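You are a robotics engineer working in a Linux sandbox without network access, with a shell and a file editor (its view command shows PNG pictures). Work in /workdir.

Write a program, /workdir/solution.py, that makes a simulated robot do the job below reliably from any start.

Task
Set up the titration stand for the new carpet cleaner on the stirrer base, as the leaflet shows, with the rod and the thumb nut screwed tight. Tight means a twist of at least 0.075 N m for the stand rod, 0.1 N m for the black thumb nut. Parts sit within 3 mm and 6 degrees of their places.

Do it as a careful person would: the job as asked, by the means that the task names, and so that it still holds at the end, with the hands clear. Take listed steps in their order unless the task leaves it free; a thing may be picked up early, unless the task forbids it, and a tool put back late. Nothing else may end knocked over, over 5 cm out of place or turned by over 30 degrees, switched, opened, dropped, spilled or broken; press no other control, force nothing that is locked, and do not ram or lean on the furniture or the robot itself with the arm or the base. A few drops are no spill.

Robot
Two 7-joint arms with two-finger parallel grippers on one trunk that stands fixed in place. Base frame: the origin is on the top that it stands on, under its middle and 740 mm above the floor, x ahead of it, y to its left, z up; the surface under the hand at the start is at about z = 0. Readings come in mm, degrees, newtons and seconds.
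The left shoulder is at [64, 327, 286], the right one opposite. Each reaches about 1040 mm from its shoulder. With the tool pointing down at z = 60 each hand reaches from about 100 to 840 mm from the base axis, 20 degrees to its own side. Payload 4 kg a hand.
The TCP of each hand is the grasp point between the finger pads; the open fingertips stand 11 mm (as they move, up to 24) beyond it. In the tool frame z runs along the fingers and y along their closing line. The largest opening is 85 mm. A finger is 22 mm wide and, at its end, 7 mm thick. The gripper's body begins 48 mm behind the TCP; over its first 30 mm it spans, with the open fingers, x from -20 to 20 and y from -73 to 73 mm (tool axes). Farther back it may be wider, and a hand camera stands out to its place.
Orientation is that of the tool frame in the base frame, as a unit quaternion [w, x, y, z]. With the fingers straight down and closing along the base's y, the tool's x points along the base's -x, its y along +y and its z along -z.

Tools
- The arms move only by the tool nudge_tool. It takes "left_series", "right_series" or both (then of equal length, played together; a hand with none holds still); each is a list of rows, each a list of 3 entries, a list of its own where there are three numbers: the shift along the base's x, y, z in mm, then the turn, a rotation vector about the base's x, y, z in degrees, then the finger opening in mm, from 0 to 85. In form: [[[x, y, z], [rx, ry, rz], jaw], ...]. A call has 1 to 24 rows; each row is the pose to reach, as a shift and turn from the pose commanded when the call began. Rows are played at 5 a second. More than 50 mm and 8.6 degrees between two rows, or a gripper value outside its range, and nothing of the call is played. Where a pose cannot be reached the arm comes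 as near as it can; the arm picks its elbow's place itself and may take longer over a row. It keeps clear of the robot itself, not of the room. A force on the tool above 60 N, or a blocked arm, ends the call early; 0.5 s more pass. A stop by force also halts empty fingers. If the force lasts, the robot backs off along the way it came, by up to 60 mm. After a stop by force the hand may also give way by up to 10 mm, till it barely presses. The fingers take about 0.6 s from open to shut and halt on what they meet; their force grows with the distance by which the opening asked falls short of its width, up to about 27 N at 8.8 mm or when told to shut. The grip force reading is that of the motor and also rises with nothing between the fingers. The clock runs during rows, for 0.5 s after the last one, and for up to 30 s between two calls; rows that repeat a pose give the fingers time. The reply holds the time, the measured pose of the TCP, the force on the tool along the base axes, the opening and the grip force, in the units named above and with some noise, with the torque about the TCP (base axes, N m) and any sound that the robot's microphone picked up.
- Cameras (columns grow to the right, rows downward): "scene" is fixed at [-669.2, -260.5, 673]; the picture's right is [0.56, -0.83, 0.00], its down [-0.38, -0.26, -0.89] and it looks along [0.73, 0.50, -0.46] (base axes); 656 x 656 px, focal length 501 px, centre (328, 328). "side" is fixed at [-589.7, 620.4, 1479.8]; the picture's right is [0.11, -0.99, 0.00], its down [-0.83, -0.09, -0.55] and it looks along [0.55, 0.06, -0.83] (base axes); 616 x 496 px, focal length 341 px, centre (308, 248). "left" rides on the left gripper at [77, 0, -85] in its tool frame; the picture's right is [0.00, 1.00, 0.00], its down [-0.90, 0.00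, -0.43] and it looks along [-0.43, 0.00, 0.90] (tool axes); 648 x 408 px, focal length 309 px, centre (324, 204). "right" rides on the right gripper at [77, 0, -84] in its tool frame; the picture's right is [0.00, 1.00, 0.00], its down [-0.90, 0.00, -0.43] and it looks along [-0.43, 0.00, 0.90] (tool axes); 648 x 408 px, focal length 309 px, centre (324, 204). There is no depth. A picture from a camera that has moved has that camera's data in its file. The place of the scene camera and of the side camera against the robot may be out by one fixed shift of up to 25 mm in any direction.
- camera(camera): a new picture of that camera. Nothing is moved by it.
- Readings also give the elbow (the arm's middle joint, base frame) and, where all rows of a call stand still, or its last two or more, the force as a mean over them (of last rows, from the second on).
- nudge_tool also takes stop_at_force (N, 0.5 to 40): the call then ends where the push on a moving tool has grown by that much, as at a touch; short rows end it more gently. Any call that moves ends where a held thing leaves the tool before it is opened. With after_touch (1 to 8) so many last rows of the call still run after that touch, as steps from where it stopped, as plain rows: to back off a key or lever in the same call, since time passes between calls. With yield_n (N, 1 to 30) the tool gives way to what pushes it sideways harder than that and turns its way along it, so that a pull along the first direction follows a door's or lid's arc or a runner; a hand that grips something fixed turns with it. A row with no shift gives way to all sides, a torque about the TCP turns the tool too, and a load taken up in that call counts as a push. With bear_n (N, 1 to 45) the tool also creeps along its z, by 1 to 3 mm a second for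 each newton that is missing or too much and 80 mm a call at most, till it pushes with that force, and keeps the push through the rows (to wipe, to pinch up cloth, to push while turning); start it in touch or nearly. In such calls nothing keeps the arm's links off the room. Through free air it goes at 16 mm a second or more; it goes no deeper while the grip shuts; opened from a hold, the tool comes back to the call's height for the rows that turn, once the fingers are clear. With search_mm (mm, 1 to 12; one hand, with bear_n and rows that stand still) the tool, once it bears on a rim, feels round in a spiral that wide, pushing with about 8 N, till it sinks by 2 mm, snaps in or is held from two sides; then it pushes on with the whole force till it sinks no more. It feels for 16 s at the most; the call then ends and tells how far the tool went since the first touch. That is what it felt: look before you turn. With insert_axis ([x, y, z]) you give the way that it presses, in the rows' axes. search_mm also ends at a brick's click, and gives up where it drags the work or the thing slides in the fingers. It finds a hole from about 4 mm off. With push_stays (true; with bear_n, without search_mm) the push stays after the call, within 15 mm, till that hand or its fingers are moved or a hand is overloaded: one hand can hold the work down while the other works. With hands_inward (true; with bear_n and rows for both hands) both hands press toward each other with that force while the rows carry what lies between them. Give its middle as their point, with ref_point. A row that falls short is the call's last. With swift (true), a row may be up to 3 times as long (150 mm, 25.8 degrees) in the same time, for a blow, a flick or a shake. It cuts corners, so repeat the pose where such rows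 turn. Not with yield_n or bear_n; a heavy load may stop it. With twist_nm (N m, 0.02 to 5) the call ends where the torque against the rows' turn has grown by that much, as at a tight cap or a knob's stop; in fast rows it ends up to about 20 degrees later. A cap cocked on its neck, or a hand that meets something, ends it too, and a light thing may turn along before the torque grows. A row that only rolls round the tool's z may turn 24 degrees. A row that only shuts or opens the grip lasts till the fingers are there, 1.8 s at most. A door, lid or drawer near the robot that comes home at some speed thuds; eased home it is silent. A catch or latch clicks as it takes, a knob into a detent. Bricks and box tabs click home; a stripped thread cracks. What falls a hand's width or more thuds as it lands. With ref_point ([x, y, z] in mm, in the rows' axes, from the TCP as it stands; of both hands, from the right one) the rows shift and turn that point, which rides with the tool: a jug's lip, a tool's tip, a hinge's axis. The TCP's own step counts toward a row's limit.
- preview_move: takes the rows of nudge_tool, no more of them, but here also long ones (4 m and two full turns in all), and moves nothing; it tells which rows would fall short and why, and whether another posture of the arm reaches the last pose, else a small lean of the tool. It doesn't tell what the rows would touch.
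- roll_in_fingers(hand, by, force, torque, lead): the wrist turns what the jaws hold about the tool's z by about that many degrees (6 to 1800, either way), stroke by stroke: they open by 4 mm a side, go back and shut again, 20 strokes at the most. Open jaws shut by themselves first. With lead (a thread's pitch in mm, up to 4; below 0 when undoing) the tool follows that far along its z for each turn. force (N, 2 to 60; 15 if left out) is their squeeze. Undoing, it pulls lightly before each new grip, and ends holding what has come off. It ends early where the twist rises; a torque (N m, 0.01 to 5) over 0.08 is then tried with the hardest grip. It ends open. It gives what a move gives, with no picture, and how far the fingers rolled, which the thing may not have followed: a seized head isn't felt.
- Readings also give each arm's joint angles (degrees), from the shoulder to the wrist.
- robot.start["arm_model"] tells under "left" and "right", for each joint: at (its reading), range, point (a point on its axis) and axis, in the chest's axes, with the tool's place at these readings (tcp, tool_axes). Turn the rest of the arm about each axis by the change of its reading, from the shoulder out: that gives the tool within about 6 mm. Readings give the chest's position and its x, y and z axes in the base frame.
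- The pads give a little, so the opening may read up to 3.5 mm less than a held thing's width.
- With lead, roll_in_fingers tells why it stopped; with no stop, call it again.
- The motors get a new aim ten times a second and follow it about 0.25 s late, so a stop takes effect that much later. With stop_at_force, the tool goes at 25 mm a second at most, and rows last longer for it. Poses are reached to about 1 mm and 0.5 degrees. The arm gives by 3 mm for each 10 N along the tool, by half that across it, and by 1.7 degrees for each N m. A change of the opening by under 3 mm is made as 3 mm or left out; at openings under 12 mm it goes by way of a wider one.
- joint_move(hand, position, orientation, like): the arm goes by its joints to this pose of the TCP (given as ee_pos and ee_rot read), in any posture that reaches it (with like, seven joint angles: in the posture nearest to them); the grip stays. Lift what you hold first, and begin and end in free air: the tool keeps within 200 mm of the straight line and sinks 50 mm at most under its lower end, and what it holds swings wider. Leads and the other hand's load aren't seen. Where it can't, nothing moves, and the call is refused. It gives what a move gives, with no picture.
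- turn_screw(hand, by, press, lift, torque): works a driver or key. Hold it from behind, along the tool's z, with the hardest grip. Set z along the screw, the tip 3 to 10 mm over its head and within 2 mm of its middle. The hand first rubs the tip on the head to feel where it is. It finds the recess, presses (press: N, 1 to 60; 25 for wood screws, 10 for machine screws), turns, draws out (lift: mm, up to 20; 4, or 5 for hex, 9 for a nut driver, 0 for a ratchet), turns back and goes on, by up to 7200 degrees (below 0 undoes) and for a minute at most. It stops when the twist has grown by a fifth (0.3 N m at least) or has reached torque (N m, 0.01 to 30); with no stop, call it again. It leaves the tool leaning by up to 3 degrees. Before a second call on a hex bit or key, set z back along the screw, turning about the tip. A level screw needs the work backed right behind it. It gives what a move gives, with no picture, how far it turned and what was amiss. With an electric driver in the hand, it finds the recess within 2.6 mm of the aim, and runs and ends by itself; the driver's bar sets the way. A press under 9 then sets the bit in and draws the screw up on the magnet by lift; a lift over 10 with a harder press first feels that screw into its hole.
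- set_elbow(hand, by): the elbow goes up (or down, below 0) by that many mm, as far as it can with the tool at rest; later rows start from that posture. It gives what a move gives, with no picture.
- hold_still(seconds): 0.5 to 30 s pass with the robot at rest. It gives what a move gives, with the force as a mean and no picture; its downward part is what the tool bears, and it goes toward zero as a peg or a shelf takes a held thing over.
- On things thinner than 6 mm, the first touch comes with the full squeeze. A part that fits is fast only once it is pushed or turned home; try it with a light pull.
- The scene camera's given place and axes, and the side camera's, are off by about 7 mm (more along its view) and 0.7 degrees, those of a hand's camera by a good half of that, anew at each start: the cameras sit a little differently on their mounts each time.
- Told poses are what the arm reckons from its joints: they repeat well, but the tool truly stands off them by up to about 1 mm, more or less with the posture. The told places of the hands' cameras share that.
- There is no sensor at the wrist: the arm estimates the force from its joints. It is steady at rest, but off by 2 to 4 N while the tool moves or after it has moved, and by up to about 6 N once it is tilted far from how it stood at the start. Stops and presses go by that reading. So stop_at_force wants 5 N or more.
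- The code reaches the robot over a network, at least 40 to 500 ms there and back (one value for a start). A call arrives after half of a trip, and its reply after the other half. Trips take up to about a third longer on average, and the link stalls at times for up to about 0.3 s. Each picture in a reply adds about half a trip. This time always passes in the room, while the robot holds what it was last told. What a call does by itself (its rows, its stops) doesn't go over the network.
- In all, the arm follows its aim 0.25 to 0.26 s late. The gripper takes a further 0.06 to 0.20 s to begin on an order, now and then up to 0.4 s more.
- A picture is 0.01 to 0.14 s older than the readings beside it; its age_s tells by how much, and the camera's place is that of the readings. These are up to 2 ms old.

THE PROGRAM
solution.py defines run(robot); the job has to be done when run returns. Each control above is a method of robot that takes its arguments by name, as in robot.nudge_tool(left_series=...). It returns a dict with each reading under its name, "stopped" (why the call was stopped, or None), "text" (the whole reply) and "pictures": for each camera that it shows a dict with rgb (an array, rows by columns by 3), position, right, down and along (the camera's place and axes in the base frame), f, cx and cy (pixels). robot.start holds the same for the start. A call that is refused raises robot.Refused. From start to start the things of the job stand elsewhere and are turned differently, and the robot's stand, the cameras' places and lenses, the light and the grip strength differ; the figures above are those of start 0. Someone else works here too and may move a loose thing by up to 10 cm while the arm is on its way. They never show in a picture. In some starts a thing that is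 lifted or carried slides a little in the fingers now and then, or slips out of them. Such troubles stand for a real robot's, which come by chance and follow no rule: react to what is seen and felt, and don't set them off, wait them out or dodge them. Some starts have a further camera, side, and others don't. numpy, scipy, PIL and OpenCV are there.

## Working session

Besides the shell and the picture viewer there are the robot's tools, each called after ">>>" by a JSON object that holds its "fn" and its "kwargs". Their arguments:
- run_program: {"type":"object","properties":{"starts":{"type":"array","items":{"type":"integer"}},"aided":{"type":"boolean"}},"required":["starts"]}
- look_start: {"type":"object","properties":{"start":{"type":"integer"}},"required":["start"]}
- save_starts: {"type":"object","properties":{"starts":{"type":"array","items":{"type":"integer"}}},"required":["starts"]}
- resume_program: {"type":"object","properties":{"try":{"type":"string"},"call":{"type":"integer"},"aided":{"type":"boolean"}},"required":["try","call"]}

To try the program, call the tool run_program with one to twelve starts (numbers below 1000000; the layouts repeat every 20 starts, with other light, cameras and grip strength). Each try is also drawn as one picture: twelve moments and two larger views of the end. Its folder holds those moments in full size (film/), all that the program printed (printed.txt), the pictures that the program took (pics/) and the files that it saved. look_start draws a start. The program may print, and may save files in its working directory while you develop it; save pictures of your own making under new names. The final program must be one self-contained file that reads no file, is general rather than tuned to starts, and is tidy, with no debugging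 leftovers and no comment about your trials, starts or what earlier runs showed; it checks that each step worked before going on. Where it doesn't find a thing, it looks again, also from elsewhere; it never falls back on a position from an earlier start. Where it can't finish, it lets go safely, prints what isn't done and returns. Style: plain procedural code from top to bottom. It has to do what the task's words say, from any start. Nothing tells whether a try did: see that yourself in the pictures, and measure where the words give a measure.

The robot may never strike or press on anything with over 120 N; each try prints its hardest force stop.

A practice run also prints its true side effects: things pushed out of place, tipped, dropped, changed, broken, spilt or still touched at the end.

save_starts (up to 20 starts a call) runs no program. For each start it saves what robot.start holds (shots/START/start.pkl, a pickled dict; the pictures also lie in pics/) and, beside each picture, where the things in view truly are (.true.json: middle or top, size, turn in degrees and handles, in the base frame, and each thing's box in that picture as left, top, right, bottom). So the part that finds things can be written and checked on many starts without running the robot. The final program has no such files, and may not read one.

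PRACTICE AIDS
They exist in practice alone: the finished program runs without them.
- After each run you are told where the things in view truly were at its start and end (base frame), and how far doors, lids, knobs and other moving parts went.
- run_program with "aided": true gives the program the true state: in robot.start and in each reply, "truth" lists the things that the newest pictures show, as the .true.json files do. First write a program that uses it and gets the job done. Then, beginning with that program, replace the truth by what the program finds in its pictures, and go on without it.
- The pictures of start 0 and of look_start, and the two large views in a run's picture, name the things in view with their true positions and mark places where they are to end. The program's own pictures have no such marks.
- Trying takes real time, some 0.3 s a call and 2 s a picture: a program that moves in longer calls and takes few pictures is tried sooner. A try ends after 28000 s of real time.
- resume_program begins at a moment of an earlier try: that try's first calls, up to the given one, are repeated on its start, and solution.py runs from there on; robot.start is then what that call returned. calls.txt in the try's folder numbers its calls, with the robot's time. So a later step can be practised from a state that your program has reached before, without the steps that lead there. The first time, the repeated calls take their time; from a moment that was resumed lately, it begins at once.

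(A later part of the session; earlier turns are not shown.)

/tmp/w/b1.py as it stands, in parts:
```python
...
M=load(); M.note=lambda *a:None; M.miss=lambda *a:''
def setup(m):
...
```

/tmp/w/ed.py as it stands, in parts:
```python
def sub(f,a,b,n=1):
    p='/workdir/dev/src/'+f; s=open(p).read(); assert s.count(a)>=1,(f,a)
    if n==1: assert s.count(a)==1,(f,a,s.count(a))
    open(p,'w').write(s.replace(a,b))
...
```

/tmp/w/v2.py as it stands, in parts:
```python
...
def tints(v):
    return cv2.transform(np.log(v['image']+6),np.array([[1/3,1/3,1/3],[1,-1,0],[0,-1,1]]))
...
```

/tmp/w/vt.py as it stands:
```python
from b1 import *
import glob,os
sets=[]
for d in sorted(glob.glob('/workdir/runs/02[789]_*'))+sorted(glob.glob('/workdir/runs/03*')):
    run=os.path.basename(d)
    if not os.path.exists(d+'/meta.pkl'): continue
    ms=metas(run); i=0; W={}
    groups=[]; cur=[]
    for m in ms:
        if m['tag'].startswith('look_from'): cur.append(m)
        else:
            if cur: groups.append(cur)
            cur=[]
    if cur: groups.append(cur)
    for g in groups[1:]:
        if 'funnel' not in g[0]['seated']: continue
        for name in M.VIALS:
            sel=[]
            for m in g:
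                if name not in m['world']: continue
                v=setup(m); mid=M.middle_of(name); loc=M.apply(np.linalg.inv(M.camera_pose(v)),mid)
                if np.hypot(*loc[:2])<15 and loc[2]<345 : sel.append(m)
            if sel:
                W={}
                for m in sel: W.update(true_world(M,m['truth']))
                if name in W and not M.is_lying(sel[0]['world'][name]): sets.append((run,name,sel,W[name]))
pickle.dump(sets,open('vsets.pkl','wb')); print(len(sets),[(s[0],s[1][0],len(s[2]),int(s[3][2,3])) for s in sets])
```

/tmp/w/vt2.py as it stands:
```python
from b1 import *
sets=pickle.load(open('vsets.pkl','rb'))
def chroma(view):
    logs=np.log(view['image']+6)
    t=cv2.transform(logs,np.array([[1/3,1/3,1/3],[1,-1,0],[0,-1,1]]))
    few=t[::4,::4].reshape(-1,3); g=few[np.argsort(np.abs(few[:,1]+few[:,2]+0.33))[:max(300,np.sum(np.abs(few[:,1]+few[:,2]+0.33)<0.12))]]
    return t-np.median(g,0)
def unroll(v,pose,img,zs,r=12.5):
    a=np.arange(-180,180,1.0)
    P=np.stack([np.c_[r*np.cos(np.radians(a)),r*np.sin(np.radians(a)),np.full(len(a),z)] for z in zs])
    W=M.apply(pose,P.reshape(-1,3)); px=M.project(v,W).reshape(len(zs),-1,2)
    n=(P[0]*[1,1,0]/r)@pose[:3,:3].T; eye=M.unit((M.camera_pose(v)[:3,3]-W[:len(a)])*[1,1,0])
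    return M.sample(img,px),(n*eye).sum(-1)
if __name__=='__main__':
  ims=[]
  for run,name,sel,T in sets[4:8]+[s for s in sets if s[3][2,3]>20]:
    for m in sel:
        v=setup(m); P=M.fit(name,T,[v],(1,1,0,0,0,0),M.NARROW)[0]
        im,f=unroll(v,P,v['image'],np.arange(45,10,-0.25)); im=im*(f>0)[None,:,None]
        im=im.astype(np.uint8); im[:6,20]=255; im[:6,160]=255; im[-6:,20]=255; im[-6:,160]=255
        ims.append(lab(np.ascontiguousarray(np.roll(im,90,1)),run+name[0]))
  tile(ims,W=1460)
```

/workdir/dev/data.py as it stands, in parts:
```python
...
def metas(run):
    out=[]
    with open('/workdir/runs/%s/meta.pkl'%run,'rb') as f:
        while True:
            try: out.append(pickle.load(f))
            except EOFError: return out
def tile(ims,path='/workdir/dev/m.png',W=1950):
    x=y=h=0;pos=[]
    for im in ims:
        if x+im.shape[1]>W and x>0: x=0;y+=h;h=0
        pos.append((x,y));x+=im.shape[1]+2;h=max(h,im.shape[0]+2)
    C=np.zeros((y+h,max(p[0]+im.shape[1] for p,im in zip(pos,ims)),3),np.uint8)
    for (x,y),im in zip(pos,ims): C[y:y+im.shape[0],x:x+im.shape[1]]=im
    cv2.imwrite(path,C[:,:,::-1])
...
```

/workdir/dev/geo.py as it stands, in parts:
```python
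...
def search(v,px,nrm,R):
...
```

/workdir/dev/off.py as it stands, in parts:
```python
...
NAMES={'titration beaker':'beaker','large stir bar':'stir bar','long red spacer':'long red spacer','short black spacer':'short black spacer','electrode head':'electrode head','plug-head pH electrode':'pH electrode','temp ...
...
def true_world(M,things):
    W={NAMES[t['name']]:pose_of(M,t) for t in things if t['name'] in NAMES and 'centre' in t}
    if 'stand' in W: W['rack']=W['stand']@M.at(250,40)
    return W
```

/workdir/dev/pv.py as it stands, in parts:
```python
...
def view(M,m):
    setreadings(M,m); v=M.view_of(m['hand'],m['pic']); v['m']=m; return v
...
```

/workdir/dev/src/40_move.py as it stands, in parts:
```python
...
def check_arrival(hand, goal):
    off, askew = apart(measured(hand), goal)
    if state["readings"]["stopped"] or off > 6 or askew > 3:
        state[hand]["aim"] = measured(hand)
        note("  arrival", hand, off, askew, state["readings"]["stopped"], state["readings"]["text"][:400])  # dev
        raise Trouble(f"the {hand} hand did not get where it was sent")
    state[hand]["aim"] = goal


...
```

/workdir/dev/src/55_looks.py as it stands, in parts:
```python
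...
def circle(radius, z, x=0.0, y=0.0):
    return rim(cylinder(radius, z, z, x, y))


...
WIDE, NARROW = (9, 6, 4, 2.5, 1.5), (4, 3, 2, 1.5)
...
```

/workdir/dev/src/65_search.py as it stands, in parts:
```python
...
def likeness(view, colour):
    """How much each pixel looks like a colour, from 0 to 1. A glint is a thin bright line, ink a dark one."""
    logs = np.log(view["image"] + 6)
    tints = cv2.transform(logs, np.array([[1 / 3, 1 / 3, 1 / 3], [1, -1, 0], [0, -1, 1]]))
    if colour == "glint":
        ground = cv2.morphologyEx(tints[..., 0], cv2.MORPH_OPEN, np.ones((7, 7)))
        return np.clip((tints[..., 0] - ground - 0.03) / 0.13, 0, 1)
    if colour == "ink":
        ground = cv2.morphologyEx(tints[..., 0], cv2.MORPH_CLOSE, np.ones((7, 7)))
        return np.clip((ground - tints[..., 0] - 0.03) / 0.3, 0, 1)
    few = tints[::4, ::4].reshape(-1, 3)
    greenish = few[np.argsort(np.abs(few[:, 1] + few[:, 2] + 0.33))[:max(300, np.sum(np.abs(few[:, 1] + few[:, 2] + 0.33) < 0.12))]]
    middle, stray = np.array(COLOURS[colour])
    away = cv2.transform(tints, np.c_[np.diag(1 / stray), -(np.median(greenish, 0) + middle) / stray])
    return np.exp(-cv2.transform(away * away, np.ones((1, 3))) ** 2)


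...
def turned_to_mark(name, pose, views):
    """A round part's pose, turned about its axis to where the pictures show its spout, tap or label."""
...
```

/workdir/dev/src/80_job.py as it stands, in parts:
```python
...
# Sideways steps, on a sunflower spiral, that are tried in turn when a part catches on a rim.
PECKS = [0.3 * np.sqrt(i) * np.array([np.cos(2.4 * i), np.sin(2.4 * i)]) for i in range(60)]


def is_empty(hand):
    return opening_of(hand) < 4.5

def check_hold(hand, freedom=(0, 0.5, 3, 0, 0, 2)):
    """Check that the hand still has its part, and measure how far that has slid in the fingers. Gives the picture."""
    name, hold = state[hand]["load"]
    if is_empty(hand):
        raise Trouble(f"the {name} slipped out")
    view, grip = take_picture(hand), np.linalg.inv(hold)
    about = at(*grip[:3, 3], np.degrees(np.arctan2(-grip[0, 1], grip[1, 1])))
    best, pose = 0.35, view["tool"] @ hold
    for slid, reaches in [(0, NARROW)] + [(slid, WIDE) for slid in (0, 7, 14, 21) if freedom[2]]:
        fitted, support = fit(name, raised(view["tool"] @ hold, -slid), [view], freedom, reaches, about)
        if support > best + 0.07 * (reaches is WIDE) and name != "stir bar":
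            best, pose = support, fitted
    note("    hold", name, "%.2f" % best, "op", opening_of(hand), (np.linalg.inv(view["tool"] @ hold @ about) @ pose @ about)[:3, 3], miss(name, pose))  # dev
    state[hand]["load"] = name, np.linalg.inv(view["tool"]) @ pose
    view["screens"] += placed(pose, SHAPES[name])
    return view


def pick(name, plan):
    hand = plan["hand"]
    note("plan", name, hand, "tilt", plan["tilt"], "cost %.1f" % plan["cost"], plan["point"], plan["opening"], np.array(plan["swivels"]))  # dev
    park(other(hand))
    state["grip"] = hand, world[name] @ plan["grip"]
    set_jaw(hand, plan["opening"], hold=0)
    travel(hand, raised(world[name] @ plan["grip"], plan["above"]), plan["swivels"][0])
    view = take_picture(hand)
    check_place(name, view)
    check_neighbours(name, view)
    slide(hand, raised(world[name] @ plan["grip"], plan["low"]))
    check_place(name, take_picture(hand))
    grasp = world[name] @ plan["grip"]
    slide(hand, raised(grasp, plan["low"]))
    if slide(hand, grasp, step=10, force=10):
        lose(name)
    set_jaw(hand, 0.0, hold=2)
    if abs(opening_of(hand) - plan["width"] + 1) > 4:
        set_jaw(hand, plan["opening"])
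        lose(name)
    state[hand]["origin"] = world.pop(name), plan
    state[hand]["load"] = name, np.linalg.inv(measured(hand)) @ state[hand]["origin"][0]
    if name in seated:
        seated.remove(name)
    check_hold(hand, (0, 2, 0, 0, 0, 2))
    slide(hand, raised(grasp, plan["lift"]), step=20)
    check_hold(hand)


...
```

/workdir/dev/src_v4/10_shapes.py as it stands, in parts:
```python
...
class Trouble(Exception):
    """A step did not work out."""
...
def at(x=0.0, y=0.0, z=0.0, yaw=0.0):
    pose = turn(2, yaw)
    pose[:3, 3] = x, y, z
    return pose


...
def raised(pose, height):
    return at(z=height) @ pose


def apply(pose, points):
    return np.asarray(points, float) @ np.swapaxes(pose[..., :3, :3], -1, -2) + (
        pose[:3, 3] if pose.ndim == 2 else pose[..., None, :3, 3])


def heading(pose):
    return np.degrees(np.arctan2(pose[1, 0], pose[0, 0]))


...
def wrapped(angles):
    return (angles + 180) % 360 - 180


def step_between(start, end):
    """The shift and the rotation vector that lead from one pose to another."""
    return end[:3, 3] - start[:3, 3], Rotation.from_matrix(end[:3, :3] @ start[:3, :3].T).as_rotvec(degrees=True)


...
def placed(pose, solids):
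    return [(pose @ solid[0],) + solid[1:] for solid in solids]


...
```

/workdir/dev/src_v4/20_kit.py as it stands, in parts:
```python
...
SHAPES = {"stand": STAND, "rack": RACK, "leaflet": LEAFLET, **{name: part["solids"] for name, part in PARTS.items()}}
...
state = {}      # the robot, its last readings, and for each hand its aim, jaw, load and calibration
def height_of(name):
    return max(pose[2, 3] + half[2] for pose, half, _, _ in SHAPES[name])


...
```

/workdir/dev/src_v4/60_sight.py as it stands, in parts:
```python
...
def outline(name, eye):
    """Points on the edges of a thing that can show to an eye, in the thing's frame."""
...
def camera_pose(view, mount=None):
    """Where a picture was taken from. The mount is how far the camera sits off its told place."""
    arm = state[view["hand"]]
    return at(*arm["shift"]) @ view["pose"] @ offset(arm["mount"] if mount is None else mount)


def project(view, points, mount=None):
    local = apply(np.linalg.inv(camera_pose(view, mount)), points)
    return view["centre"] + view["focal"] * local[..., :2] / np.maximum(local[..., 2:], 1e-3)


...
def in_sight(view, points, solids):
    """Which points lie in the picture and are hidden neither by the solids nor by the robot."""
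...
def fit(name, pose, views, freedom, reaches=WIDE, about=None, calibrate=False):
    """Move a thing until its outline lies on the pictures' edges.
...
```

```bash
cd /tmp/w; cat > hd.py <<'EOF'
from b1 import *
ims=[]
for m in metas('031_start59'):
    if m['tag']=='check_hold:electrode head':
        v=setup(m); name,hold=m['load']; grip=np.linalg.inv(hold)
        about=M.at(*grip[:3,3],np.degrees(np.arctan2(-grip[0,1],grip[1,1])))
        t=[t for t in m['truth'] if t['name']=='electrode head'][0]
        out=[]
        for fr in ((0,0.5,3,0,0,2),(0,0.5,3,0,3,2),(1,0.5,3,0,3,2),(2,0.5,3,2,3,2)):
            P,s=M.fit(name,v['tool']@hold,[v],fr,M.WIDE,about)
            D=np.linalg.inv(v['tool']@hold@about)@P@about
            out.append('%.2f %s %s'%(s,D[:3,3].round(1),M.step_between(np.eye(4),D)[1].round(1)))
        print('%.0f'%m['t'],t['tilt'],t['foot_top_z'],' | '.join(out))
        im=m['pic']['rgb'].copy(); T=v['tool']@hold
        pts=M.apply(T,M.outline(name,M.apply(np.linalg.inv(T),M.camera_pose(v)[:3,3]))[:,:3])
        for p in M.project(v,pts[M.in_sight(v,pts,M.placed(T,M.SHAPES[name]))]): cv2.circle(im,(int(p[0]+.5),int(p[1]+.5)),1,(255,0,255),-1)
        ims.append(lab(im,'%.0f'%m['t']))
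tile(ims[:3])
EOF
python3 hd.py
```

```text
717 0 [0.0, 20.0] 0.92 [ 0.   0.4 -0. ] [-0.  -0.  -0.2] | 0.92 [0.  0.4 0.1] [-0.   0.2 -0.2] | 0.92 [-0.3  0.4  0.2] [ 0.  -0.  -0.2] | 0.92 [-0.3  0.3  0.2] [ 0.3 -0.  -0.2]
720 0 [105.0, 125.0] 0.55 [-0.  -0.  -0.4] [ 0.  0. -0.] | 0.67 [ 0.  -0.  -0.2] [ 0.   0.4 -0. ] | 0.84 [-0.6 -0.   0.1] [-0.  -0.1  0. ] | 0.84 [-0.6 -0.   0.1] [ 0.  -0.1  0. ]
731 0 [247.0, 268.0] 0.42 [ 0.   0.1 -2.3] [0.  0.  0.2] | 0.44 [ 0.   0.6 -0.5] [ 0.   1.1 -0.2] | 0.92 [-2.4  0.7  0.2] [0.  0.1 0.1] | 0.92 [-2.4  0.6  0.2] [0.5 0.  0.1]
743 0 [205.0, 226.0] 0.50 [ 0.   0.1 -1.6] [-0.   0.  -0.4] | 0.33 [ 0.  -0.2 -1. ] [0.  3.5 0.2] | 0.89 [-2.  -0.2  0.1] [-0.  0.  0.] | 0.90 [-2.  -0.2  0.1] [ 0.1 -0.   0. ]
1037 0 [0.0, 20.0] 0.90 [ 0.  -0.5 -0.2] [ 0.  -0.  -0.2] | 0.94 [ 0.  -0.5 -0.2] [ 0.   0.2 -0.1] | 0.96 [ 0.2 -0.5 -0.3] [ 0.   0.1 -0.2] | 0.95 [ 0.2 -0.5 -0.3] [ 0.1  0.1 -0.1]
1041 0 [105.0, 125.0] 0.68 [-0.   0.2 -0.2] [ 0.  0. -0.] | 0.80 [-0.   0.1  0.1] [0.  0.6 0. ] | 0.93 [ 0.6  0.2 -0.4] [0.  0.2 0. ] | 0.92 [ 0.6  0.1 -0.4] [0.2 0.2 0. ]
1057 0 [247.0, 268.0] 0.42 [ 0.  -0.   1.3] [ 0.  -0.  -0.1] | 0.48 [ 0.  -0.2  0.9] [-0.  -0.5  0.1] | 0.90 [ 2.2 -0.2  0.3] [0.  0.  0.1] | 0.90 [ 2.2 -0.2  0.3] [-0.1  0.1  0.1]
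1068 0 [206.0, 226.0] 0.39 [-0.  -0.1 -0.4] [ 0.  0. -0.] | 0.47 [ 0.  -0.3  0.2] [-0.   1.   0.1] | 0.87 [ 2.  -0.3 -1.3] [0.  0.1 0.2] | 0.87 [ 2.  -0.2 -1.3] [-0.1  0.1  0.2]
```

View /workdir/dev/m.png

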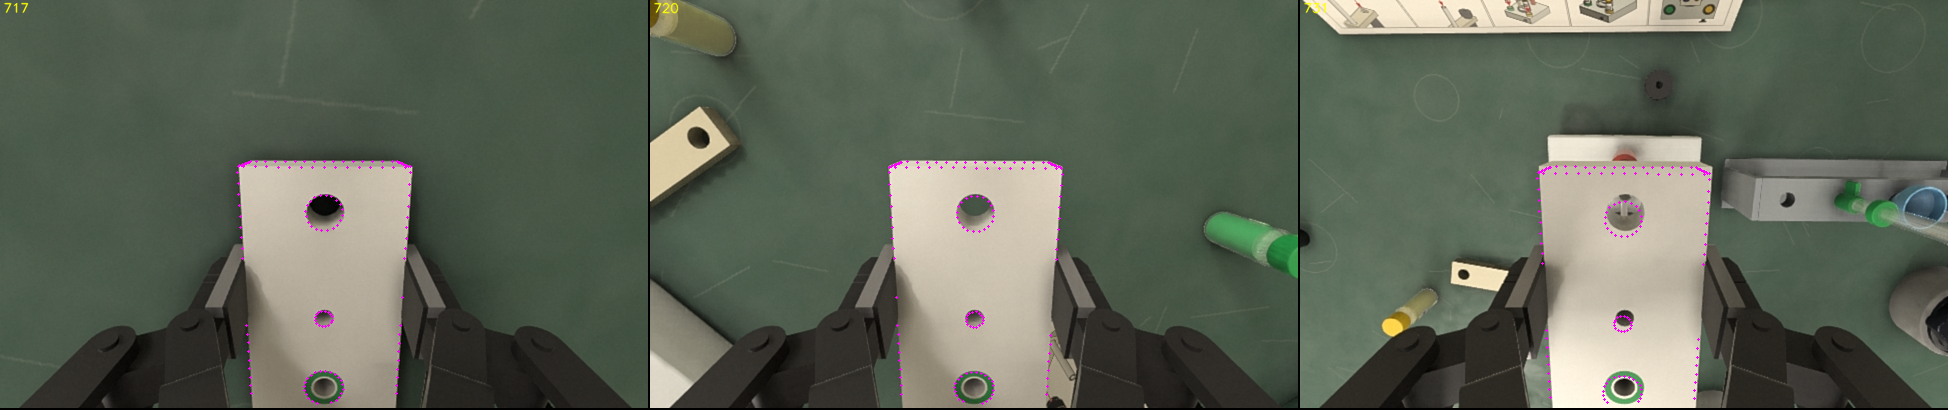

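```bash
cd /tmp/w; cat > hd2.py <<'EOF'
from b1 import *
import os,sys
from multiprocessing import Pool
def job(run):
    out=[]
    for m in metas(run):
        if m['tag'].startswith('check_hold') and m['caller']=='put' and m['load'][0]!='stir bar':
            v=setup(m); name,hold=m['load']; grip=np.linalg.inv(hold)
            about=M.at(*grip[:3,3],np.degrees(np.arctan2(-grip[0,1],grip[1,1])))
            W=true_world(M,m['truth']); r=[]
            for fr in ((0,0.5,3,0,0,2),(1.5,0.5,3,0,0,2),(1.5,0.5,3,0,2,2)):
                best=(0,None)
                for slid,re in ((0,M.NARROW),(0,M.WIDE),(7,M.WIDE),(14,M.WIDE)):
                    P,s=M.fit(name,M.raised(v['tool']@hold,-slid),[v],fr,re,about)
                    if s>best[0]+0.07*(re is M.WIDE): best=(s,P)
                s,P=best
                if P is None: P=v['tool']@hold
                D=np.linalg.inv(v['tool']@hold@about)@P@about
                e=np.full(3,np.nan)
                if name in W:
                    tt=[t for t in m['truth'] if NAMES.get(t['name'])==name][0]
                    c=M.apply(P,[0,4.5*(name=='burette'),M.height_of(name)/2]); e=(c-tt['centre'])@(v['tool']@hold@about)[:3,:3]
                r.append((s,D[0,3],D[2,3],M.step_between(np.eye(4),D)[1][1],e[0],e[2]))
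            out.append((run,name,m['t'],np.array(r),tt['tilt'] if name in W else -1))
    return out
if __name__=='__main__':
    runs=[os.path.basename(d) for d in sorted(glob.glob('/workdir/runs/028_*')+glob.glob('/workdir/runs/031_*'))]
    with Pool(4) as p: R=sum(p.map(job,runs),[])
    pickle.dump(R,open('hd2.pkl','wb'))
    for name in M.PARTS:
        A=np.array([r[3] for r in R if r[1]==name])
        if not len(A): continue
        print(name,len(A))
        for k in range(3): print('    sup %.2f  dx rms %.2f  pitch rms %.2f  true ex rms %.2f ez sd %.2f'%(A[:,k,0].mean(),np.sqrt((A[:,k,1]**2).mean()),np.sqrt((A[:,k,3]**2).mean()),np.sqrt(np.nanmean(A[:,k,4]**2)),np.nanstd(A[:,k,5])))
    for r in R:
        if r[3][1:,0].max()>r[3][0,0]+0.15 or r[4]>1: print(r[0],r[1],'%.0f'%r[2],'tilt',r[4],*[x.round(1) for x in r[3]])
EOF
nproc; time python3 hd2.py
```

```text
2
stand rod 22
    sup 0.79  dx rms 0.00  pitch rms 0.00  true ex rms 0.86 ez sd 0.91
    sup 0.79  dx rms 1.13  pitch rms 0.00  true ex rms 1.22 ez sd 1.13
    sup 0.79  dx rms 0.91  pitch rms 0.66  true ex rms 1.30 ez sd 1.09
long red spacer 22
    sup 0.72  dx rms 0.00  pitch rms 0.00  true ex rms 0.93 ez sd 2.01
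    sup 0.81  dx rms 0.89  pitch rms 0.00  true ex rms 0.49 ez sd 0.74
    sup 0.81  dx rms 0.72  pitch rms 0.28  true ex rms 0.48 ez sd 0.56
beaker 22
    sup 0.42  dx rms 0.00  pitch rms 0.00  true ex rms 0.98 ez sd 1.08
    sup 0.49  dx rms 1.17  pitch rms 0.00  true ex rms 0.78 ez sd 0.84
    sup 0.53  dx rms 1.25  pitch rms 0.78  true ex rms 1.19 ez sd 1.03
electrode head 22
    sup 0.63  dx rms 0.00  pitch rms 0.00  true ex rms 1.19 ez sd 0.67
    sup 0.92  dx rms 1.32  pitch rms 0.00  true ex rms 0.45 ez sd 0.30
    sup 0.90  dx rms 1.19  pitch rms 0.18  true ex rms 0.76 ez sd 0.29
temperature probe 20
    sup 0.76  dx rms 0.00  pitch rms 0.00  true ex rms 0.69 ez sd 0.91
    sup 0.77  dx rms 0.69  pitch rms 0.00  true ex rms 0.66 ez sd 0.82
    sup 0.77  dx rms 0.55  pitch rms 0.56  true ex rms 0.62 ez sd 0.59
pH electrode 21
    sup 0.52  dx rms 0.00  pitch rms 0.00  true ex rms 1.18 ez sd 0.85
    sup 0.54  dx rms 1.09  pitch rms 0.00  true ex rms 1.19 ez sd 0.94
    sup 0.56  dx rms 0.61  pitch rms 0.93  true ex rms 1.42 ez sd 1.05
short black spacer 20
    sup 0.65  dx rms 0.00  pitch rms 0.00  true ex rms 0.93 ez sd 0.87
    sup 0.73  dx rms 1.36  pitch rms 0.00  true ex rms 1.22 ez sd 0.65
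    sup 0.74  dx rms 0.97  pitch rms 0.88  true ex rms 0.81 ez sd 0.45
burette 20
    sup 0.72  dx rms 0.00  pitch rms 0.00  true ex rms 0.69 ez sd 0.36
    sup 0.71  dx rms 0.62  pitch rms 0.00  true ex rms 0.72 ez sd 0.50
    sup 0.71  dx rms 0.37  pitch rms 0.25  true ex rms 0.69 ez sd 0.31
burette arm 20
    sup 0.80  dx rms 0.00  pitch rms 0.00  true ex rms 0.70 ez sd 0.57
    sup 0.90  dx rms 0.67  pitch rms 0.00  true ex rms 0.72 ez sd 0.42
    sup 0.90  dx rms 0.71  pitch rms 0.31  true ex rms 0.74 ez sd 0.48
thumb nut 20
    sup 0.60  dx rms 0.00  pitch rms 0.00  true ex rms 0.86 ez sd 0.83
    sup 0.71  dx rms 1.57  pitch rms 0.00  true ex rms 1.97 ez sd 0.84
    sup 0.72  dx rms 1.54  pitch rms 0.88  true ex rms 1.95 ez sd 0.83
funnel 20
    sup 0.75  dx rms 0.00  pitch rms 0.00  true ex rms 0.57 ez sd 0.70
    sup 0.77  dx rms 0.43  pitch rms 0.00  true ex rms 0.48 ez sd 0.45
    sup 0.77  dx rms 0.48  pitch rms 0.50  true ex rms 0.73 ez sd 0.45
yellow vial 24
    sup 0.70  dx rms 0.00  pitch rms 0.00  true ex rms 0.85 ez sd 0.92
    sup 0.74  dx rms 1.15  pitch rms 0.00  true ex rms 1.04 ez sd 0.59
    sup 0.77  dx rms 1.07  pitch rms 0.83  true ex rms 1.21 ez sd 0.59
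green vial 27
    sup 0.66  dx rms 0.00  pitch rms 0.00  true ex rms 0.99 ez sd 0.83
    sup 0.68  dx rms 1.07  pitch rms 0.00  true ex rms 1.34 ez sd 0.59
    sup 0.72  dx rms 1.20  pitch rms 1.36  true ex rms 2.06 ez sd 0.60
028_start22 beaker 650 tilt 0 [ 0.4  0.   1.2  0.  -1.3  1.6] [ 0.6  1.4  0.1 -0.   0.1  0.5] [ 0.6  1.2  0.2 -0.2  0.1  0.5]
028_start22 electrode head 822 tilt 0 [ 0.7 -0.   0.1 -0.  -0.3  0.3] [ 0.9  0.5 -0.4 -0.   0.2 -0.2] [ 0.9  0.5 -0.4 -0.   0.2 -0.2]
028_start22 short black spacer 986 tilt 0 [ 0.5 -0.   1.1  0.  -1.3  1. ] [ 0.8  2.3 -1.3  0.   1.  -1.3] [ 0.8  1.7 -0.7 -0.6  0.7 -0.7]
028_start22 yellow vial 1499 tilt 0 [ 0.6 -0.   1.  -0.  -0.9  0.7] [ 0.7  2.9 -1.3 -0.   1.9 -1.6] [ 0.8  2.7 -1.4 -1.4  2.5 -1.7]
028_start25 electrode head 623 tilt 0 [ 0.8 -0.   0.4  0.  -0.3  0.3] [ 0.9  0.5 -0.1  0.   0.2 -0.1] [ 0.9  0.5 -0.1 -0.   0.2 -0.1]
028_start25 burette arm 838 tilt 0 [ 0.7 -0.   0.7  0.  -0.7  0.8] [0.9 0.9 0.  0.  0.1 0.1] [ 0.9  0.9 -0.1 -0.1  0.2 -0.1]
028_start25 green vial 1338 tilt 1 [ 0.6 -0.   1.   0.  -0.5  0.7] [ 0.7  1.7 -0.6  0.   1.3 -0.9] [ 0.8  1.4 -0.1 -2.4  2.  -0.3]
028_start26 long red spacer 484 tilt 1 [ 0.5 -0.   2.1 -0.  -1.7  1.9] [ 0.7  1.4 -1.8 -0.  -0.3 -2. ] [ 0.7  0.6  0.2 -0.5 -0.7 -0.1]
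028_start26 electrode head 811 tilt 0 [ 0.5  0.  -1.4  0.   1.1 -0.7] [ 0.9 -1.1 -0.3  0.  -0.   0.4] [ 0.9 -1.2 -0.4 -0.2  0.   0.4]
028_start26 thumb nut 1125 tilt 0 [ 0.6  0.   2.3 -0.  -1.4  2.5] [ 0.8  2.3 -1.5 -0.   0.9 -1.2] [ 0.8  2.3 -1.4 -0.1  0.9 -1.1]
028_start27 thumb nut 953 tilt 0 [ 0.5  0.  -0.1  0.   0.1  0.2] [ 0.8  2.2 -2.3  0.   2.2 -2. ] [ 0.7  2.2 -2.5 -0.4  2.4 -2.2]
028_start29 long red spacer 474 tilt 0 [ 0.5 -0.   3.  -0.  -1.2  2.5] [ 0.8  1.3 -0.6 -0.   0.1 -1.1] [ 0.9  1.2 -0.3 -0.3  0.2 -0.8]
028_start29 burette arm 948 tilt 0 [ 0.7  0.   0.  -0.   0.1 -0.5] [ 0.9  0.8 -0.6 -0.   1.  -1.1] [ 0.9  0.8 -0.6 -0.   1.  -1.1]
028_start29 yellow vial 1331 tilt 0 [ 0.7  0.   0.7 -0.  -1.2  0.7] [ 0.8  1.3 -1.4 -0.   0.1 -1.4] [ 0.8  1.2 -1.3 -0.1  0.1 -1.3]
028_start30 long red spacer 524 tilt 0 [ 0.6 -0.  -2.  -0.   1.5 -3.5] [ 0.8 -1.3  1.  -0.   0.3 -0.5] [ 0.8 -1.3  1.2 -0.1  0.3 -0.3]
028_start30 beaker 679 tilt 0 [ 0.4  0.  -3.4 -0.   2.4 -2.6] [ 0.6 -3.3 -0.9 -0.  -0.9 -0.1] [ 0.5 -3.  -1.3 -0.6 -0.2 -0.5]
028_start30 electrode head 941 tilt 0 [ 0.6 -0.   0.9  0.  -0.2  0.4] [ 0.9  0.8  0.   0.   0.6 -0.4] [ 0.9  0.8  0.  -0.   0.6 -0.4]
028_start30 burette arm 1202 tilt 0 [ 0.7  0.  -0.3  0.   1.1 -0.1] [ 0.9  0.5 -0.8  0.   1.7 -0.6] [ 0.9  0.5 -0.6  0.2  1.6 -0.4]
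028_start32 electrode head 769 tilt 0 [ 0.4  0.   1.2  0.  -1.7  1.4] [ 0.9  1.4 -0.3  0.  -0.3 -0.1] [ 0.9  1.3 -0.3 -0.2 -0.3 -0.1]
028_start32 short black spacer 934 tilt 0 [ 0.6  0.   0.3  0.  -1.1  0.5] [ 0.7  2.2 -1.6  0.   1.  -1.4] [ 0.7  0.8 -0.6 -1.2  0.2 -0.4]
028_start32 yellow vial 1448 tilt 0 [ 0.5 -0.   0.3  0.  -1.   1.5] [ 0.7  1.4 -2.9  0.   0.4 -1.6] [ 0.8  1.1 -2.3 -0.7  0.4 -1.1]
028_start33 beaker 565 tilt 0 [ 0.4  0.  -0.2  0.   0.5 -0.8] [ 0.5 -0.6  0.3  0.  -0.1 -0.3] [ 0.6 -0.7 -0.  -0.7  0.2 -0.6]
028_start33 electrode head 649 tilt 0 [ 0.4  0.  -0.  -0.   2.9  0.3] [ 0.8 -2.7  0.  -0.   0.2  0.4] [ 0.5  0.1 -0.6  0.5  2.8 -0.1]
028_start34 beaker 612 tilt 0 [ 0.4 -0.   1.9 -0.  -0.9  1.4] [ 0.6  1.2  0.7 -0.   0.2  0.2] [ 0.6  1.2  0.5 -0.3  0.5 -0. ]
028_start39 electrode head 686 tilt 0 [ 0.5 -0.   0.   0.   1.3 -0.1] [ 0.9 -1.6  0.2  0.  -0.3  0.1] [ 0.9 -1.6  0.2  0.  -0.3  0.1]
028_start39 burette arm 1044 tilt 0 [ 0.8  0.  -1.   0.   0.8 -0.5] [ 0.9 -0.5 -0.5  0.   0.3  0. ] [ 0.9 -0.6 -0.3  0.3  0.1  0.3]
028_start39 thumb nut 1096 tilt 0 [ 0.5 -0.   0.4 -0.   0.4  0.4] [ 0.7  1.5 -2.1 -0.   1.9 -2.1] [ 0.7  1.6 -2.3 -0.2  2.  -2.3]
031_start37 electrode head 631 tilt 0 [ 0.4  0.  -0.4 -0.  -1.7 -0.2] [ 0.9  2.6 -0.5 -0.   0.9 -0.3] [ 0.9  2.6 -0.6 -0.1  0.9 -0.3]
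031_start37 burette arm 1093 tilt 1 [0.6 0.  0.8 0.  0.2 0.9] [0.9 1.1 0.  0.  1.3 0.2] [ 0.9  1.1  0.  -0.   1.3  0.2]
031_start37 green vial 1569 tilt 1 [ 0.5  0.   0.6  0.  -0.5  1.4] [ 0.6  2.4 -1.8  0.   1.8 -1. ] [ 0.7  3.2 -2.5 -1.6  3.4 -1.7]
031_start38 beaker 584 tilt 0 [ 0.3 -0.  -0.5 -0.   1.6 -1. ] [ 0.4 -2.4  0.3 -0.  -0.8 -0.2] [ 0.5 -2.7  0.3 -0.4 -0.9 -0.2]
031_start38 short black spacer 1046 tilt 0 [ 0.5  0.   0.   0.  -0.5 -0.2] [ 0.7  1.7 -2.   0.   1.2 -2.2] [ 0.7  0.5 -0.6 -0.7  0.4 -0.8]
031_start38 burette arm 1190 tilt 0 [ 0.7  0.   0.9  0.  -0.6  1. ] [0.9 1.1 0.1 0.  0.5 0.2] [ 0.9  1.1  0.  -0.1  0.6  0.2]
031_start38 green vial 1783 tilt 2 [ 0.6 -0.  -0.4  0.   1.  -0.5] [ 0.6  0.9 -1.   0.   2.  -1.2] [ 0.7  0.7 -0.8 -1.2  2.2 -0.9]
031_start40 long red spacer 540 tilt 0 [ 0.5  0.   3.1  0.  -1.5  2.5] [ 0.7  2.  -1.8  0.   0.5 -2.4] [ 0.7  1.1  0.5 -0.8  0.1 -0.1]
031_start40 burette arm 1108 tilt 0 [ 0.7  0.  -0.   0.  -0.8  0.1] [ 0.9  0.8 -0.7  0.  -0.  -0.6] [ 0.9  0.8 -0.7  0.  -0.1 -0.6]
031_start42 electrode head 693 tilt 0 [ 0.5 -0.   1.5 -0.  -0.8  1.4] [ 0.9  1.   0.4 -0.   0.2  0.3] [ 0.9  1.   0.3 -0.1  0.2  0.3]
031_start42 short black spacer 838 tilt 0 [ 0.6  0.   0.6  0.  -0.7  0.6] [ 0.7  2.  -1.4  0.   1.3 -1.4] [ 0.7  1.  -0.5 -1.   0.7 -0.5]
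031_start42 thumb nut 1046 tilt 0 [ 0.5 -0.  -0.7 -0.   1.3 -0.7] [ 0.7  1.2 -2.1 -0.   2.5 -2.1] [ 0.7  1.2 -2.3 -0.5  2.7 -2.3]
031_start42 yellow vial 1374 tilt 0 [ 0.6  0.   0.9 -0.  -0.5  1. ] [ 0.7  1.8 -0.9 -0.   1.4 -0.9] [ 0.8  2.  -1.3 -1.6  2.3 -1.1]
031_start45 long red spacer 484 tilt 0 [ 0.6 -0.  -3.5  0.   1.2 -4. ] [ 0.8 -1.  -0.6  0.   0.2 -1.1] [ 0.8 -1.  -0.7  0.   0.2 -1.2]
031_start45 electrode head 628 tilt 0 [ 0.4  0.   1.2 -0.  -0.3  0.8] [ 0.9  1.   0.2 -0.   0.7 -0.2] [ 0.9  1.   0.2 -0.1  0.7 -0.1]
031_start45 thumb nut 980 tilt 0 [ 0.6  0.  -1.2  0.   1.1 -0.6] [ 0.7  1.7 -3.4  0.   2.8 -2.8] [ 0.7  1.9 -3.3  0.4  2.8 -2.7]
031_start46 long red spacer 458 tilt 1 [ 0.6  0.   2.8  0.  -1.2  4.2] [ 0.8  1.4 -1.1  0.   0.2  0.3] [ 0.8  1.4 -1.  -0.1  0.2  0.4]
031_start46 electrode head 760 tilt 0 [ 0.3  0.   1.  -0.  -0.4  0.2] [ 0.9  1.4  0.7  0.   1.1 -0.2] [ 0.9  1.4  0.6 -0.1  1.1 -0.2]
031_start46 short black spacer 903 tilt 0 [ 0.6 -0.   0.8  0.  -0.6  1. ] [ 0.7  2.  -0.9  0.   1.4 -0.7] [ 0.8  0.5  0.3 -1.4  0.4  0.4]
031_start46 thumb nut 1057 tilt 1 [ 0.4  0.   1.5 -0.  -0.   1.6] [ 0.8  2.6 -1.8 -0.   2.6 -1.8] [ 0.8  2.6 -1.9 -0.   2.6 -1.8]
031_start51 beaker 560 tilt 4 [ 0.2  0.   0.5  0.  -0.9  1.1] [ 0.4 -1.9  1.9  0.  -2.8  2.5] [ 0.4 -2.1  1.9 -0.2 -2.9  2.6]
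031_start51 electrode head 661 tilt 0 [ 0.4  0.  -1.4 -0.   1.2 -1.6] [ 0.9 -1.5  0.3  0.  -0.3  0.1] [ 0.9 -1.5  0.2 -0.2 -0.3  0.1]
031_start51 yellow vial 1604 tilt 0 [ 0.6  0.   1.9 -0.  -0.9  2. ] [ 0.7  1.7 -0.1 -0.   0.8 -0. ] [ 0.7  1.8 -0.2 -0.   0.9 -0.1]
031_start56 beaker 515 tilt 3 [ 0.4 -0.   0.1  0.  -0.2 -0.4] [ 0.4 -0.1  0.3  0.  -0.3 -0.3] [ 0.3  0.4 -0.3 -0.8  0.7 -0.9]
031_start56 short black spacer 834 tilt 1 [ 0.6 -0.   2.5 -0.  -2.   0.8] [ 0.7  2.   0.3 -0.   0.  -1.3] [ 0.7  2.7  0.1  0.6  0.5 -1.5]
031_start59 electrode head 731 tilt 0 [0.4 0.  0.1 0.  2.9 0.1] [ 0.9 -2.4  0.1  0.   0.5  0.1] [ 0.9 -2.4  0.2  0.   0.4  0.1]
031_start59 electrode head 1057 tilt 0 [ 0.4  0.   1.3 -0.  -1.7  1.3] [ 0.9  2.2  0.3 -0.   0.5  0.3] [0.9 2.2 0.3 0.  0.5 0.3]
031_start59 burette arm 1467 tilt 1 [ 0.7 -0.  -1.3 -0.   2.  -1.4] [ 0.9 -1.1 -0.5 -0.   0.9 -0.6] [ 0.9 -1.2 -0.3  0.2  0.8 -0.4]
031_start59 thumb nut 1556 tilt 0 [ 0.5  0.   0.8 -0.  -0.   0.5] [ 0.7  2.1 -2.5 -0.   2.1 -2.8] [ 0.7  2.1 -2.6 -0.2  2.2 -3. ]
real	0m48.243s
user	1m27.684s
sys	0m2.962s
```

```bash
cd /workdir; cat > /tmp/w/pk2.py <<'EOF'
import glob,sys,collections,re
C=collections.defaultdict(list)
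for pre in sys.argv[1:]:
  for f in sorted(glob.glob('/workdir/runs/%s_*/log.txt'%pre)):
    n=0
    for l in open(f):
        if ' plan ' in l: n=0
        if '    down ' in l: n+=1
        m=re.search(r'SEAT (.*?)( err|$)',l)
        if m: C[m.group(1).strip()].append(n)
for k,v in C.items(): print('%20s'%k,*v)
EOF
python3 /tmp/w/pk2.py 028 031; grep -h " twist [ybg]" runs/031*/log.txt | cut -c1-90 | grep -v "yaw -\?[01] "
```

```text
           stand rod 1 1 1 1 1 1 1 1 1 1 1 1 1 1 1 1 1 1 1 1 1 1
     long red spacer 1 1 1 1 1 1 1 1 1 1 1 1 1 1 14 1 1 1 1 1 1 1
              beaker 1 1 1 2 1 1 1 1 1 1 1 1 1 1 1 1 1 1 1 1 1 1
            stir bar 0 0 0 0 0 0 0 0 0 0 0 0 0 0 0 0 0 0 0 0 0
      electrode head 1 1 1 8 1 1 1 1 28 2 19 12 9 1 1 1 2 1 61 1 34
   temperature probe 1 1 1 1 1 1 1 2 1 1 1 1 1 1 1 1 1 1 1 1
        pH electrode 1 1 1 1 1 1 1 1 1 1 1 1 1 1 1 1 1 1 1 1 1
  short black spacer 1 1 1 1 1 1 1 1 1 3 1 1 1 1 1 1 1 1 1 1
             burette 1 1 1 1 1 1 1 1 1 1 1 1 1 1 1 1 1 1 1 1
         burette arm 1 1 1 1 1 1 1 1 1 1 1 1 1 5 1 1 1 1 1 11
           thumb nut 1 1 14 1 1 1 2 2 1 1 1 3 3 2 2 1 3 1 1 1
              funnel 1 1 1 1 1 1 1 1 1 1 1 1 1 1 1 1 1 1 1 1
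         yellow vial 1 1 1 1 1 1 1 1 1 1 1 1 1 1 1 1 1 1 1 1 1 1 1 1
          green vial 1 1 1 1 1 1 1 1 1 1 1 1 1 1 1 1 1 1 1 1 1 1 1 1 1 1 1
1647.2   twist yellow vial 4 -1.2 err [ 0.5 -0.5  0. ] yaw -3 tilt 0
1756.9   twist green vial 4 17.5 err [ 0.  -0.2  0. ] yaw 16 tilt 0
1821.4   twist green vial 4 -17.5 err [ 1.  -0.4  0. ] yaw -2 tilt 0
1582.0   twist yellow vial 4 -5.0 err [-0.3  0.4  0. ] yaw -3 tilt 0
1655.5   twist yellow vial 4 1.3 err [ 0.2 -0.3  0. ] yaw -2 tilt 0
1782.6   twist green vial 4 -2.5 err [-0.2  0.4  0. ] yaw -2 tilt 0
1416.7   twist yellow vial 4 -5.0 err [0.2 0.3 0. ] yaw -3 tilt 0
1485.4   twist yellow vial 4 1.2 err [-0.2 -0.3  0. ] yaw -2 tilt 0
1599.6   twist green vial 4 -8.8 err [ 0.1 -0.3  0. ] yaw -7 tilt 0
1780.7   twist green vial 4 -6.2 err [ 0.2 -0.2  0. ] yaw -5 tilt 0
1961.6   twist green vial 4 -2.5 err [-0.6 -0.3  0. ] yaw -3 tilt 0
1498.9   twist yellow vial 4 -1.2 err [0.7 0.  0. ] yaw -2 tilt 0
1745.2   twist yellow vial 4 -0.0 err [0.7 0.5 0. ] yaw -2 tilt 0
1870.1   twist green vial 4 0.0 err [0.2 0.5 0. ] yaw -2 tilt 0
1524.0   twist yellow vial 4 -1.2 err [0.5 0.1 0. ] yaw -2 tilt 0
2138.2   twist green vial 4 -3.7 err [-0.7 -0.3  0. ] yaw -3 tilt 0
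```

```bash
cd /tmp/w; sed -i "s#glob.glob('/workdir/runs/02\[789\]_\*'))+#glob.glob('/workdir/runs/029_*'))+#" vt.py; python3 vt.py >/dev/null; cat > vt6.py <<'EOF'
from vt2 import *
ims=[]
for run,name,sel,T in sets:
    if T[2,3]<20: continue
    views=[setup(m) for m in sel]
    P,s=M.fit(name,T,views,(1,1,0,0,0,0)); e=M.heading(np.linalg.inv(T)@M.turned_to_mark(name,P,views))
    print(run,name[0],'%.1f'%e,'%.2f'%s,[int(M.wrapped(np.degrees(np.arctan2(*M.apply(np.linalg.inv(T),M.camera_pose(v)[:3,3])[1::-1]))+90)) for v in views])
    if abs(e)>2.6 and len(ims)<24:
      for m in sel:
        v=setup(m); im,f=unroll(v,P,v['image'],np.arange(40,16,-0.25)); im=im*(f>0)[None,:,None]
        im=im.astype(np.uint8); im[:6,20]=255; im[:6,160]=255; im[-6:,20]=255; im[-6:,160]=255
        c=M.project(v,M.apply(T,[0,0,30])).astype(int); crop=cv2.resize(m['pic']['rgb'][c[1]-32:c[1]+32,c[0]-32:c[0]+32],(96,96))
        ims.append(lab(np.hstack([np.roll(im,90,1),crop]),run+name[0]+' %.1f'%e))
tile(ims,W=1840)
EOF
python3 vt6.py
```

```text
029_start32 y 1.3 0.85 [152, -27, 61, 16]
029_start32 g -0.0 0.90 [83, -95, -5, -50]
029_start39 y -1.2 0.91 [158, -21, 68, 23]
031_start37 y -1.2 0.90 [167, -102, -13, 32]
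031_start37 g -1.2 0.83 [-108, -17, 72, 27]
031_start38 y -3.7 0.90 [168, -102, -11, 33]
031_start38 g 16.2 0.87 [-107, -17, 71, 27]
031_start38 g -0.0 0.87 [-90, 0, 89, 44]
031_start38 g -1.2 0.85 [-108, -18, 70, 26]
031_start40 y -1.2 0.92 [170, -98, -8, 36]
031_start40 y -1.2 0.92 [165, -104, -13, 31]
031_start40 g -1.2 0.90 [-106, -16, 72, 27]
031_start42 y -2.5 0.87 [-22, 68, 158]
031_start42 y -2.5 0.88 [-27, 63, 153, -116]
031_start42 g -7.5 0.87 [-15, 74, -105, -150]
031_start42 g 0.0 0.87 [-24, 66, -114]
031_start42 g -5.0 0.87 [-16, 73, -106, -151]
031_start42 g -1.2 0.88 [-23, 67, -113]
031_start42 g -2.5 0.87 [-17, 72, -107]
031_start45 y -0.0 0.85 [157, -22, 67, 22]
031_start45 g -0.0 0.89 [83, -95, -4, -49]
031_start46 y 0.0 0.91 [162, -16, 72, 28]
031_start46 g -1.2 0.89 [81, -98, -9, -53]
031_start47 y -1.2 0.89 [-21, 69, 23]
031_start47 g -0.0 0.89 [82, -98, -7, -52]
031_start51 y 0.0 0.92 [146, -33, 56, 11]
031_start51 y -1.2 0.94 [155, -25, 64, 19]
031_start51 g -1.2 0.86 [80, -100, -11, -56]
031_start56 y -0.0 0.91 [171, -98, -8, 36]
031_start56 y -2.5 0.90 [167, -102, -12, 31]
031_start56 g -1.2 0.87 [-108, -17, 72, 27]
031_start59 y -0.0 0.89 [-21, 68, 23]
031_start59 g -2.5 0.89 [83, -96, -5, -51]
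031_start59 g -0.0 0.87 [81, -99, -8, -54]
```

View /workdir/dev/m.png

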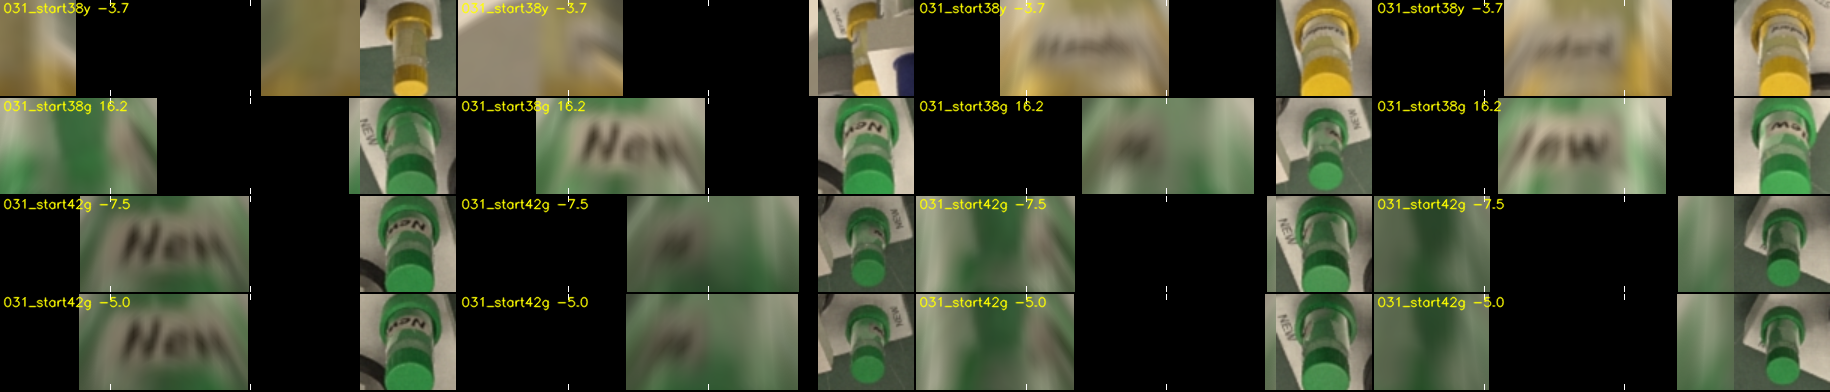

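```bash
cd /tmp/w; sed -i "s#glob.glob('/workdir/runs/029_\*'))+#glob.glob('/workdir/runs/02[789]_*'))+#" vt.py; python3 vt.py >/dev/null; cat > vt7.py <<'EOF'
from vt2 import *
_l=M.likeness
def hat(b,k=7,lo=0.03,sc=0.3): return np.clip((cv2.morphologyEx(b,cv2.MORPH_CLOSE,np.ones((k,k)))-b-lo)/sc,0,1)
V={'mean':lambda v:_l(v,'ink'),
   'max':lambda v:hat(np.log(v['image'].max(-1)+6)),
   'green':lambda v:hat(np.log(v['image'][...,1]+6)),
   'green5':lambda v:hat(np.log(v['image'][...,1]+6),5),
   'greenlin':lambda v:hat(np.log(v['image'][...,1]+6),7,0.03,0.8)*2.5,
   'xplain':lambda v:_l(v,'ink')*_l(v,'plain'),
   'gxplain':lambda v:hat(np.log(v['image'][...,1]+6))*_l(v,'plain')}
R={}; seat=[]
for run,name,sel,T in sets:
    if len(sel)<2: continue
    views=[setup(m) for m in sel]; seat.append(T[2,3]>20)
    P,s=M.fit(name,T,views,(1,1,0,0,0,0))
    for k,f in V.items():
        cache={}
        def L(v,c):
            if (id(v),c) not in cache: cache[id(v),c]=f(v) if c=='ink' else _l(v,c)
            return cache[id(v),c]
        M.likeness=L
        R.setdefault(k,[]).append(M.heading(np.linalg.inv(T)@M.turned_to_mark(name,P,views)))
seat=np.array(seat); print(seat.sum(),(~seat).sum())
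for k,v in R.items():
    v=np.array(v)
    print('%9s'%k,*['| mean %.2f sd %.2f worst %s'%(np.clip(x,-8,8).mean(),np.clip(x,-8,8).std(),x[np.argsort(-abs(x))[:4]]) for x in (v[seat],v[~seat])])
EOF
time python3 vt7.py
```

```text
34 48
     mean | mean -1.05 sd 2.27 worst [16.25 -7.5  -5.   -3.75] | mean 0.10 sd 1.32 worst [-3.75 -2.5  -2.5  -2.5 ]
      max | mean -1.03 sd 1.11 worst [-3.75 -3.75 -2.5  -2.5 ] | mean 0.13 sd 1.15 worst [-2.5 -2.5  2.5  2.5]
    green | mean -1.18 sd 1.13 worst [-3.75 -3.75 -2.5  -2.5 ] | mean 0.03 sd 1.39 worst [-3.75 -3.75 -2.5  -2.5 ]
   green5 | mean -1.03 sd 1.07 worst [-3.75 -2.5  -2.5  -2.5 ] | mean 0.16 sd 1.27 worst [-3.75 -2.5  -2.5   2.5 ]
 greenlin | mean -0.92 sd 1.06 worst [-3.75 -2.5  -2.5  -2.5 ] | mean 0.16 sd 1.41 worst [-3.75 -2.5  -2.5  -2.5 ]
   xplain | mean -1.29 sd 1.44 worst [-6.25 -3.75 -3.75 -2.5 ] | mean 0.16 sd 1.27 worst [-3.75 -2.5  -2.5   2.5 ]
  gxplain | mean -1.21 sd 1.19 worst [-3.75 -3.75 -3.75 -2.5 ] | mean -0.03 sd 1.36 worst [-3.75 -3.75 -2.5  -2.5 ]
real	2m38.343s
user	2m36.644s
sys	0m1.355s
```

```bash
cd /workdir; cat > /tmp/w/f4.py <<'EOF'
import sys; sys.path.insert(0,'/tmp/w')
from ed import *
sub('65_search.py','''        ground = cv2.morphologyEx(tints[..., 0], cv2.MORPH_CLOSE, np.ones((7, 7)))
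        return np.clip((ground - tints[..., 0] - 0.03) / 0.3, 0, 1)
''','''        return np.clip((cv2.morphologyEx(logs.max(-1), cv2.MORPH_BLACKHAT, np.ones((7, 7))) - 0.03) / 0.3, 0, 1)
''')
sub('65_search.py','''        ground = cv2.morphologyEx(tints[..., 0], cv2.MORPH_OPEN, np.ones((7, 7)))
        return np.clip((tints[..., 0] - ground - 0.03) / 0.13, 0, 1)
''','''        return np.clip((cv2.morphologyEx(tints[..., 0], cv2.MORPH_TOPHAT, np.ones((7, 7))) - 0.03) / 0.13, 0, 1)
''')
sub('80_job.py','def check_hold(hand, freedom=(0, 0.5, 3, 0, 0, 2)):','def check_hold(hand, lifted=True):')
sub('80_job.py','''    best, pose = 0.35, view["tool"] @ hold
    for slid, reaches in [(0, NARROW)] + [(slid, WIDE) for slid in (0, 7, 14, 21) if freedom[2]]:''','''    freedom = (1.5 * (name in WELL_MARKED), 0.5, 3, 0, 0, 2) if lifted else (0, 2, 0, 0, 0, 2)
    best, pose = 0.35, view["tool"] @ hold
    for slid, reaches in [(0, NARROW)] + [(slid, WIDE) for slid in (0, 7, 14, 21) if lifted]:''')
sub('80_job.py','check_hold(hand, (0, 2, 0, 0, 0, 2))','check_hold(hand, lifted=False)')
sub('80_job.py','''for i in range(60)]
''','''for i in range(60)]
# The parts whose outline, in one picture from the hand, also tells how far they have crept across the pads.
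WELL_MARKED = ["long red spacer", "electrode head", "burette arm"]
''')
sub('40_move.py','''        raise Trouble(f"the {hand} hand did not get where it was sent")''','''        raise Trouble(state["readings"]["stopped"] or f"the {hand} hand did not get where it was sent")''')
EOF
python3 /tmp/w/f4.py; sh dev/drop.sh '["stand rod","stir bar","burette","burette arm","thumb nut","yellow vial","green vial","long red spacer","pH electrode"]' 5
```

```text
1748 /workdir/solution.py
```

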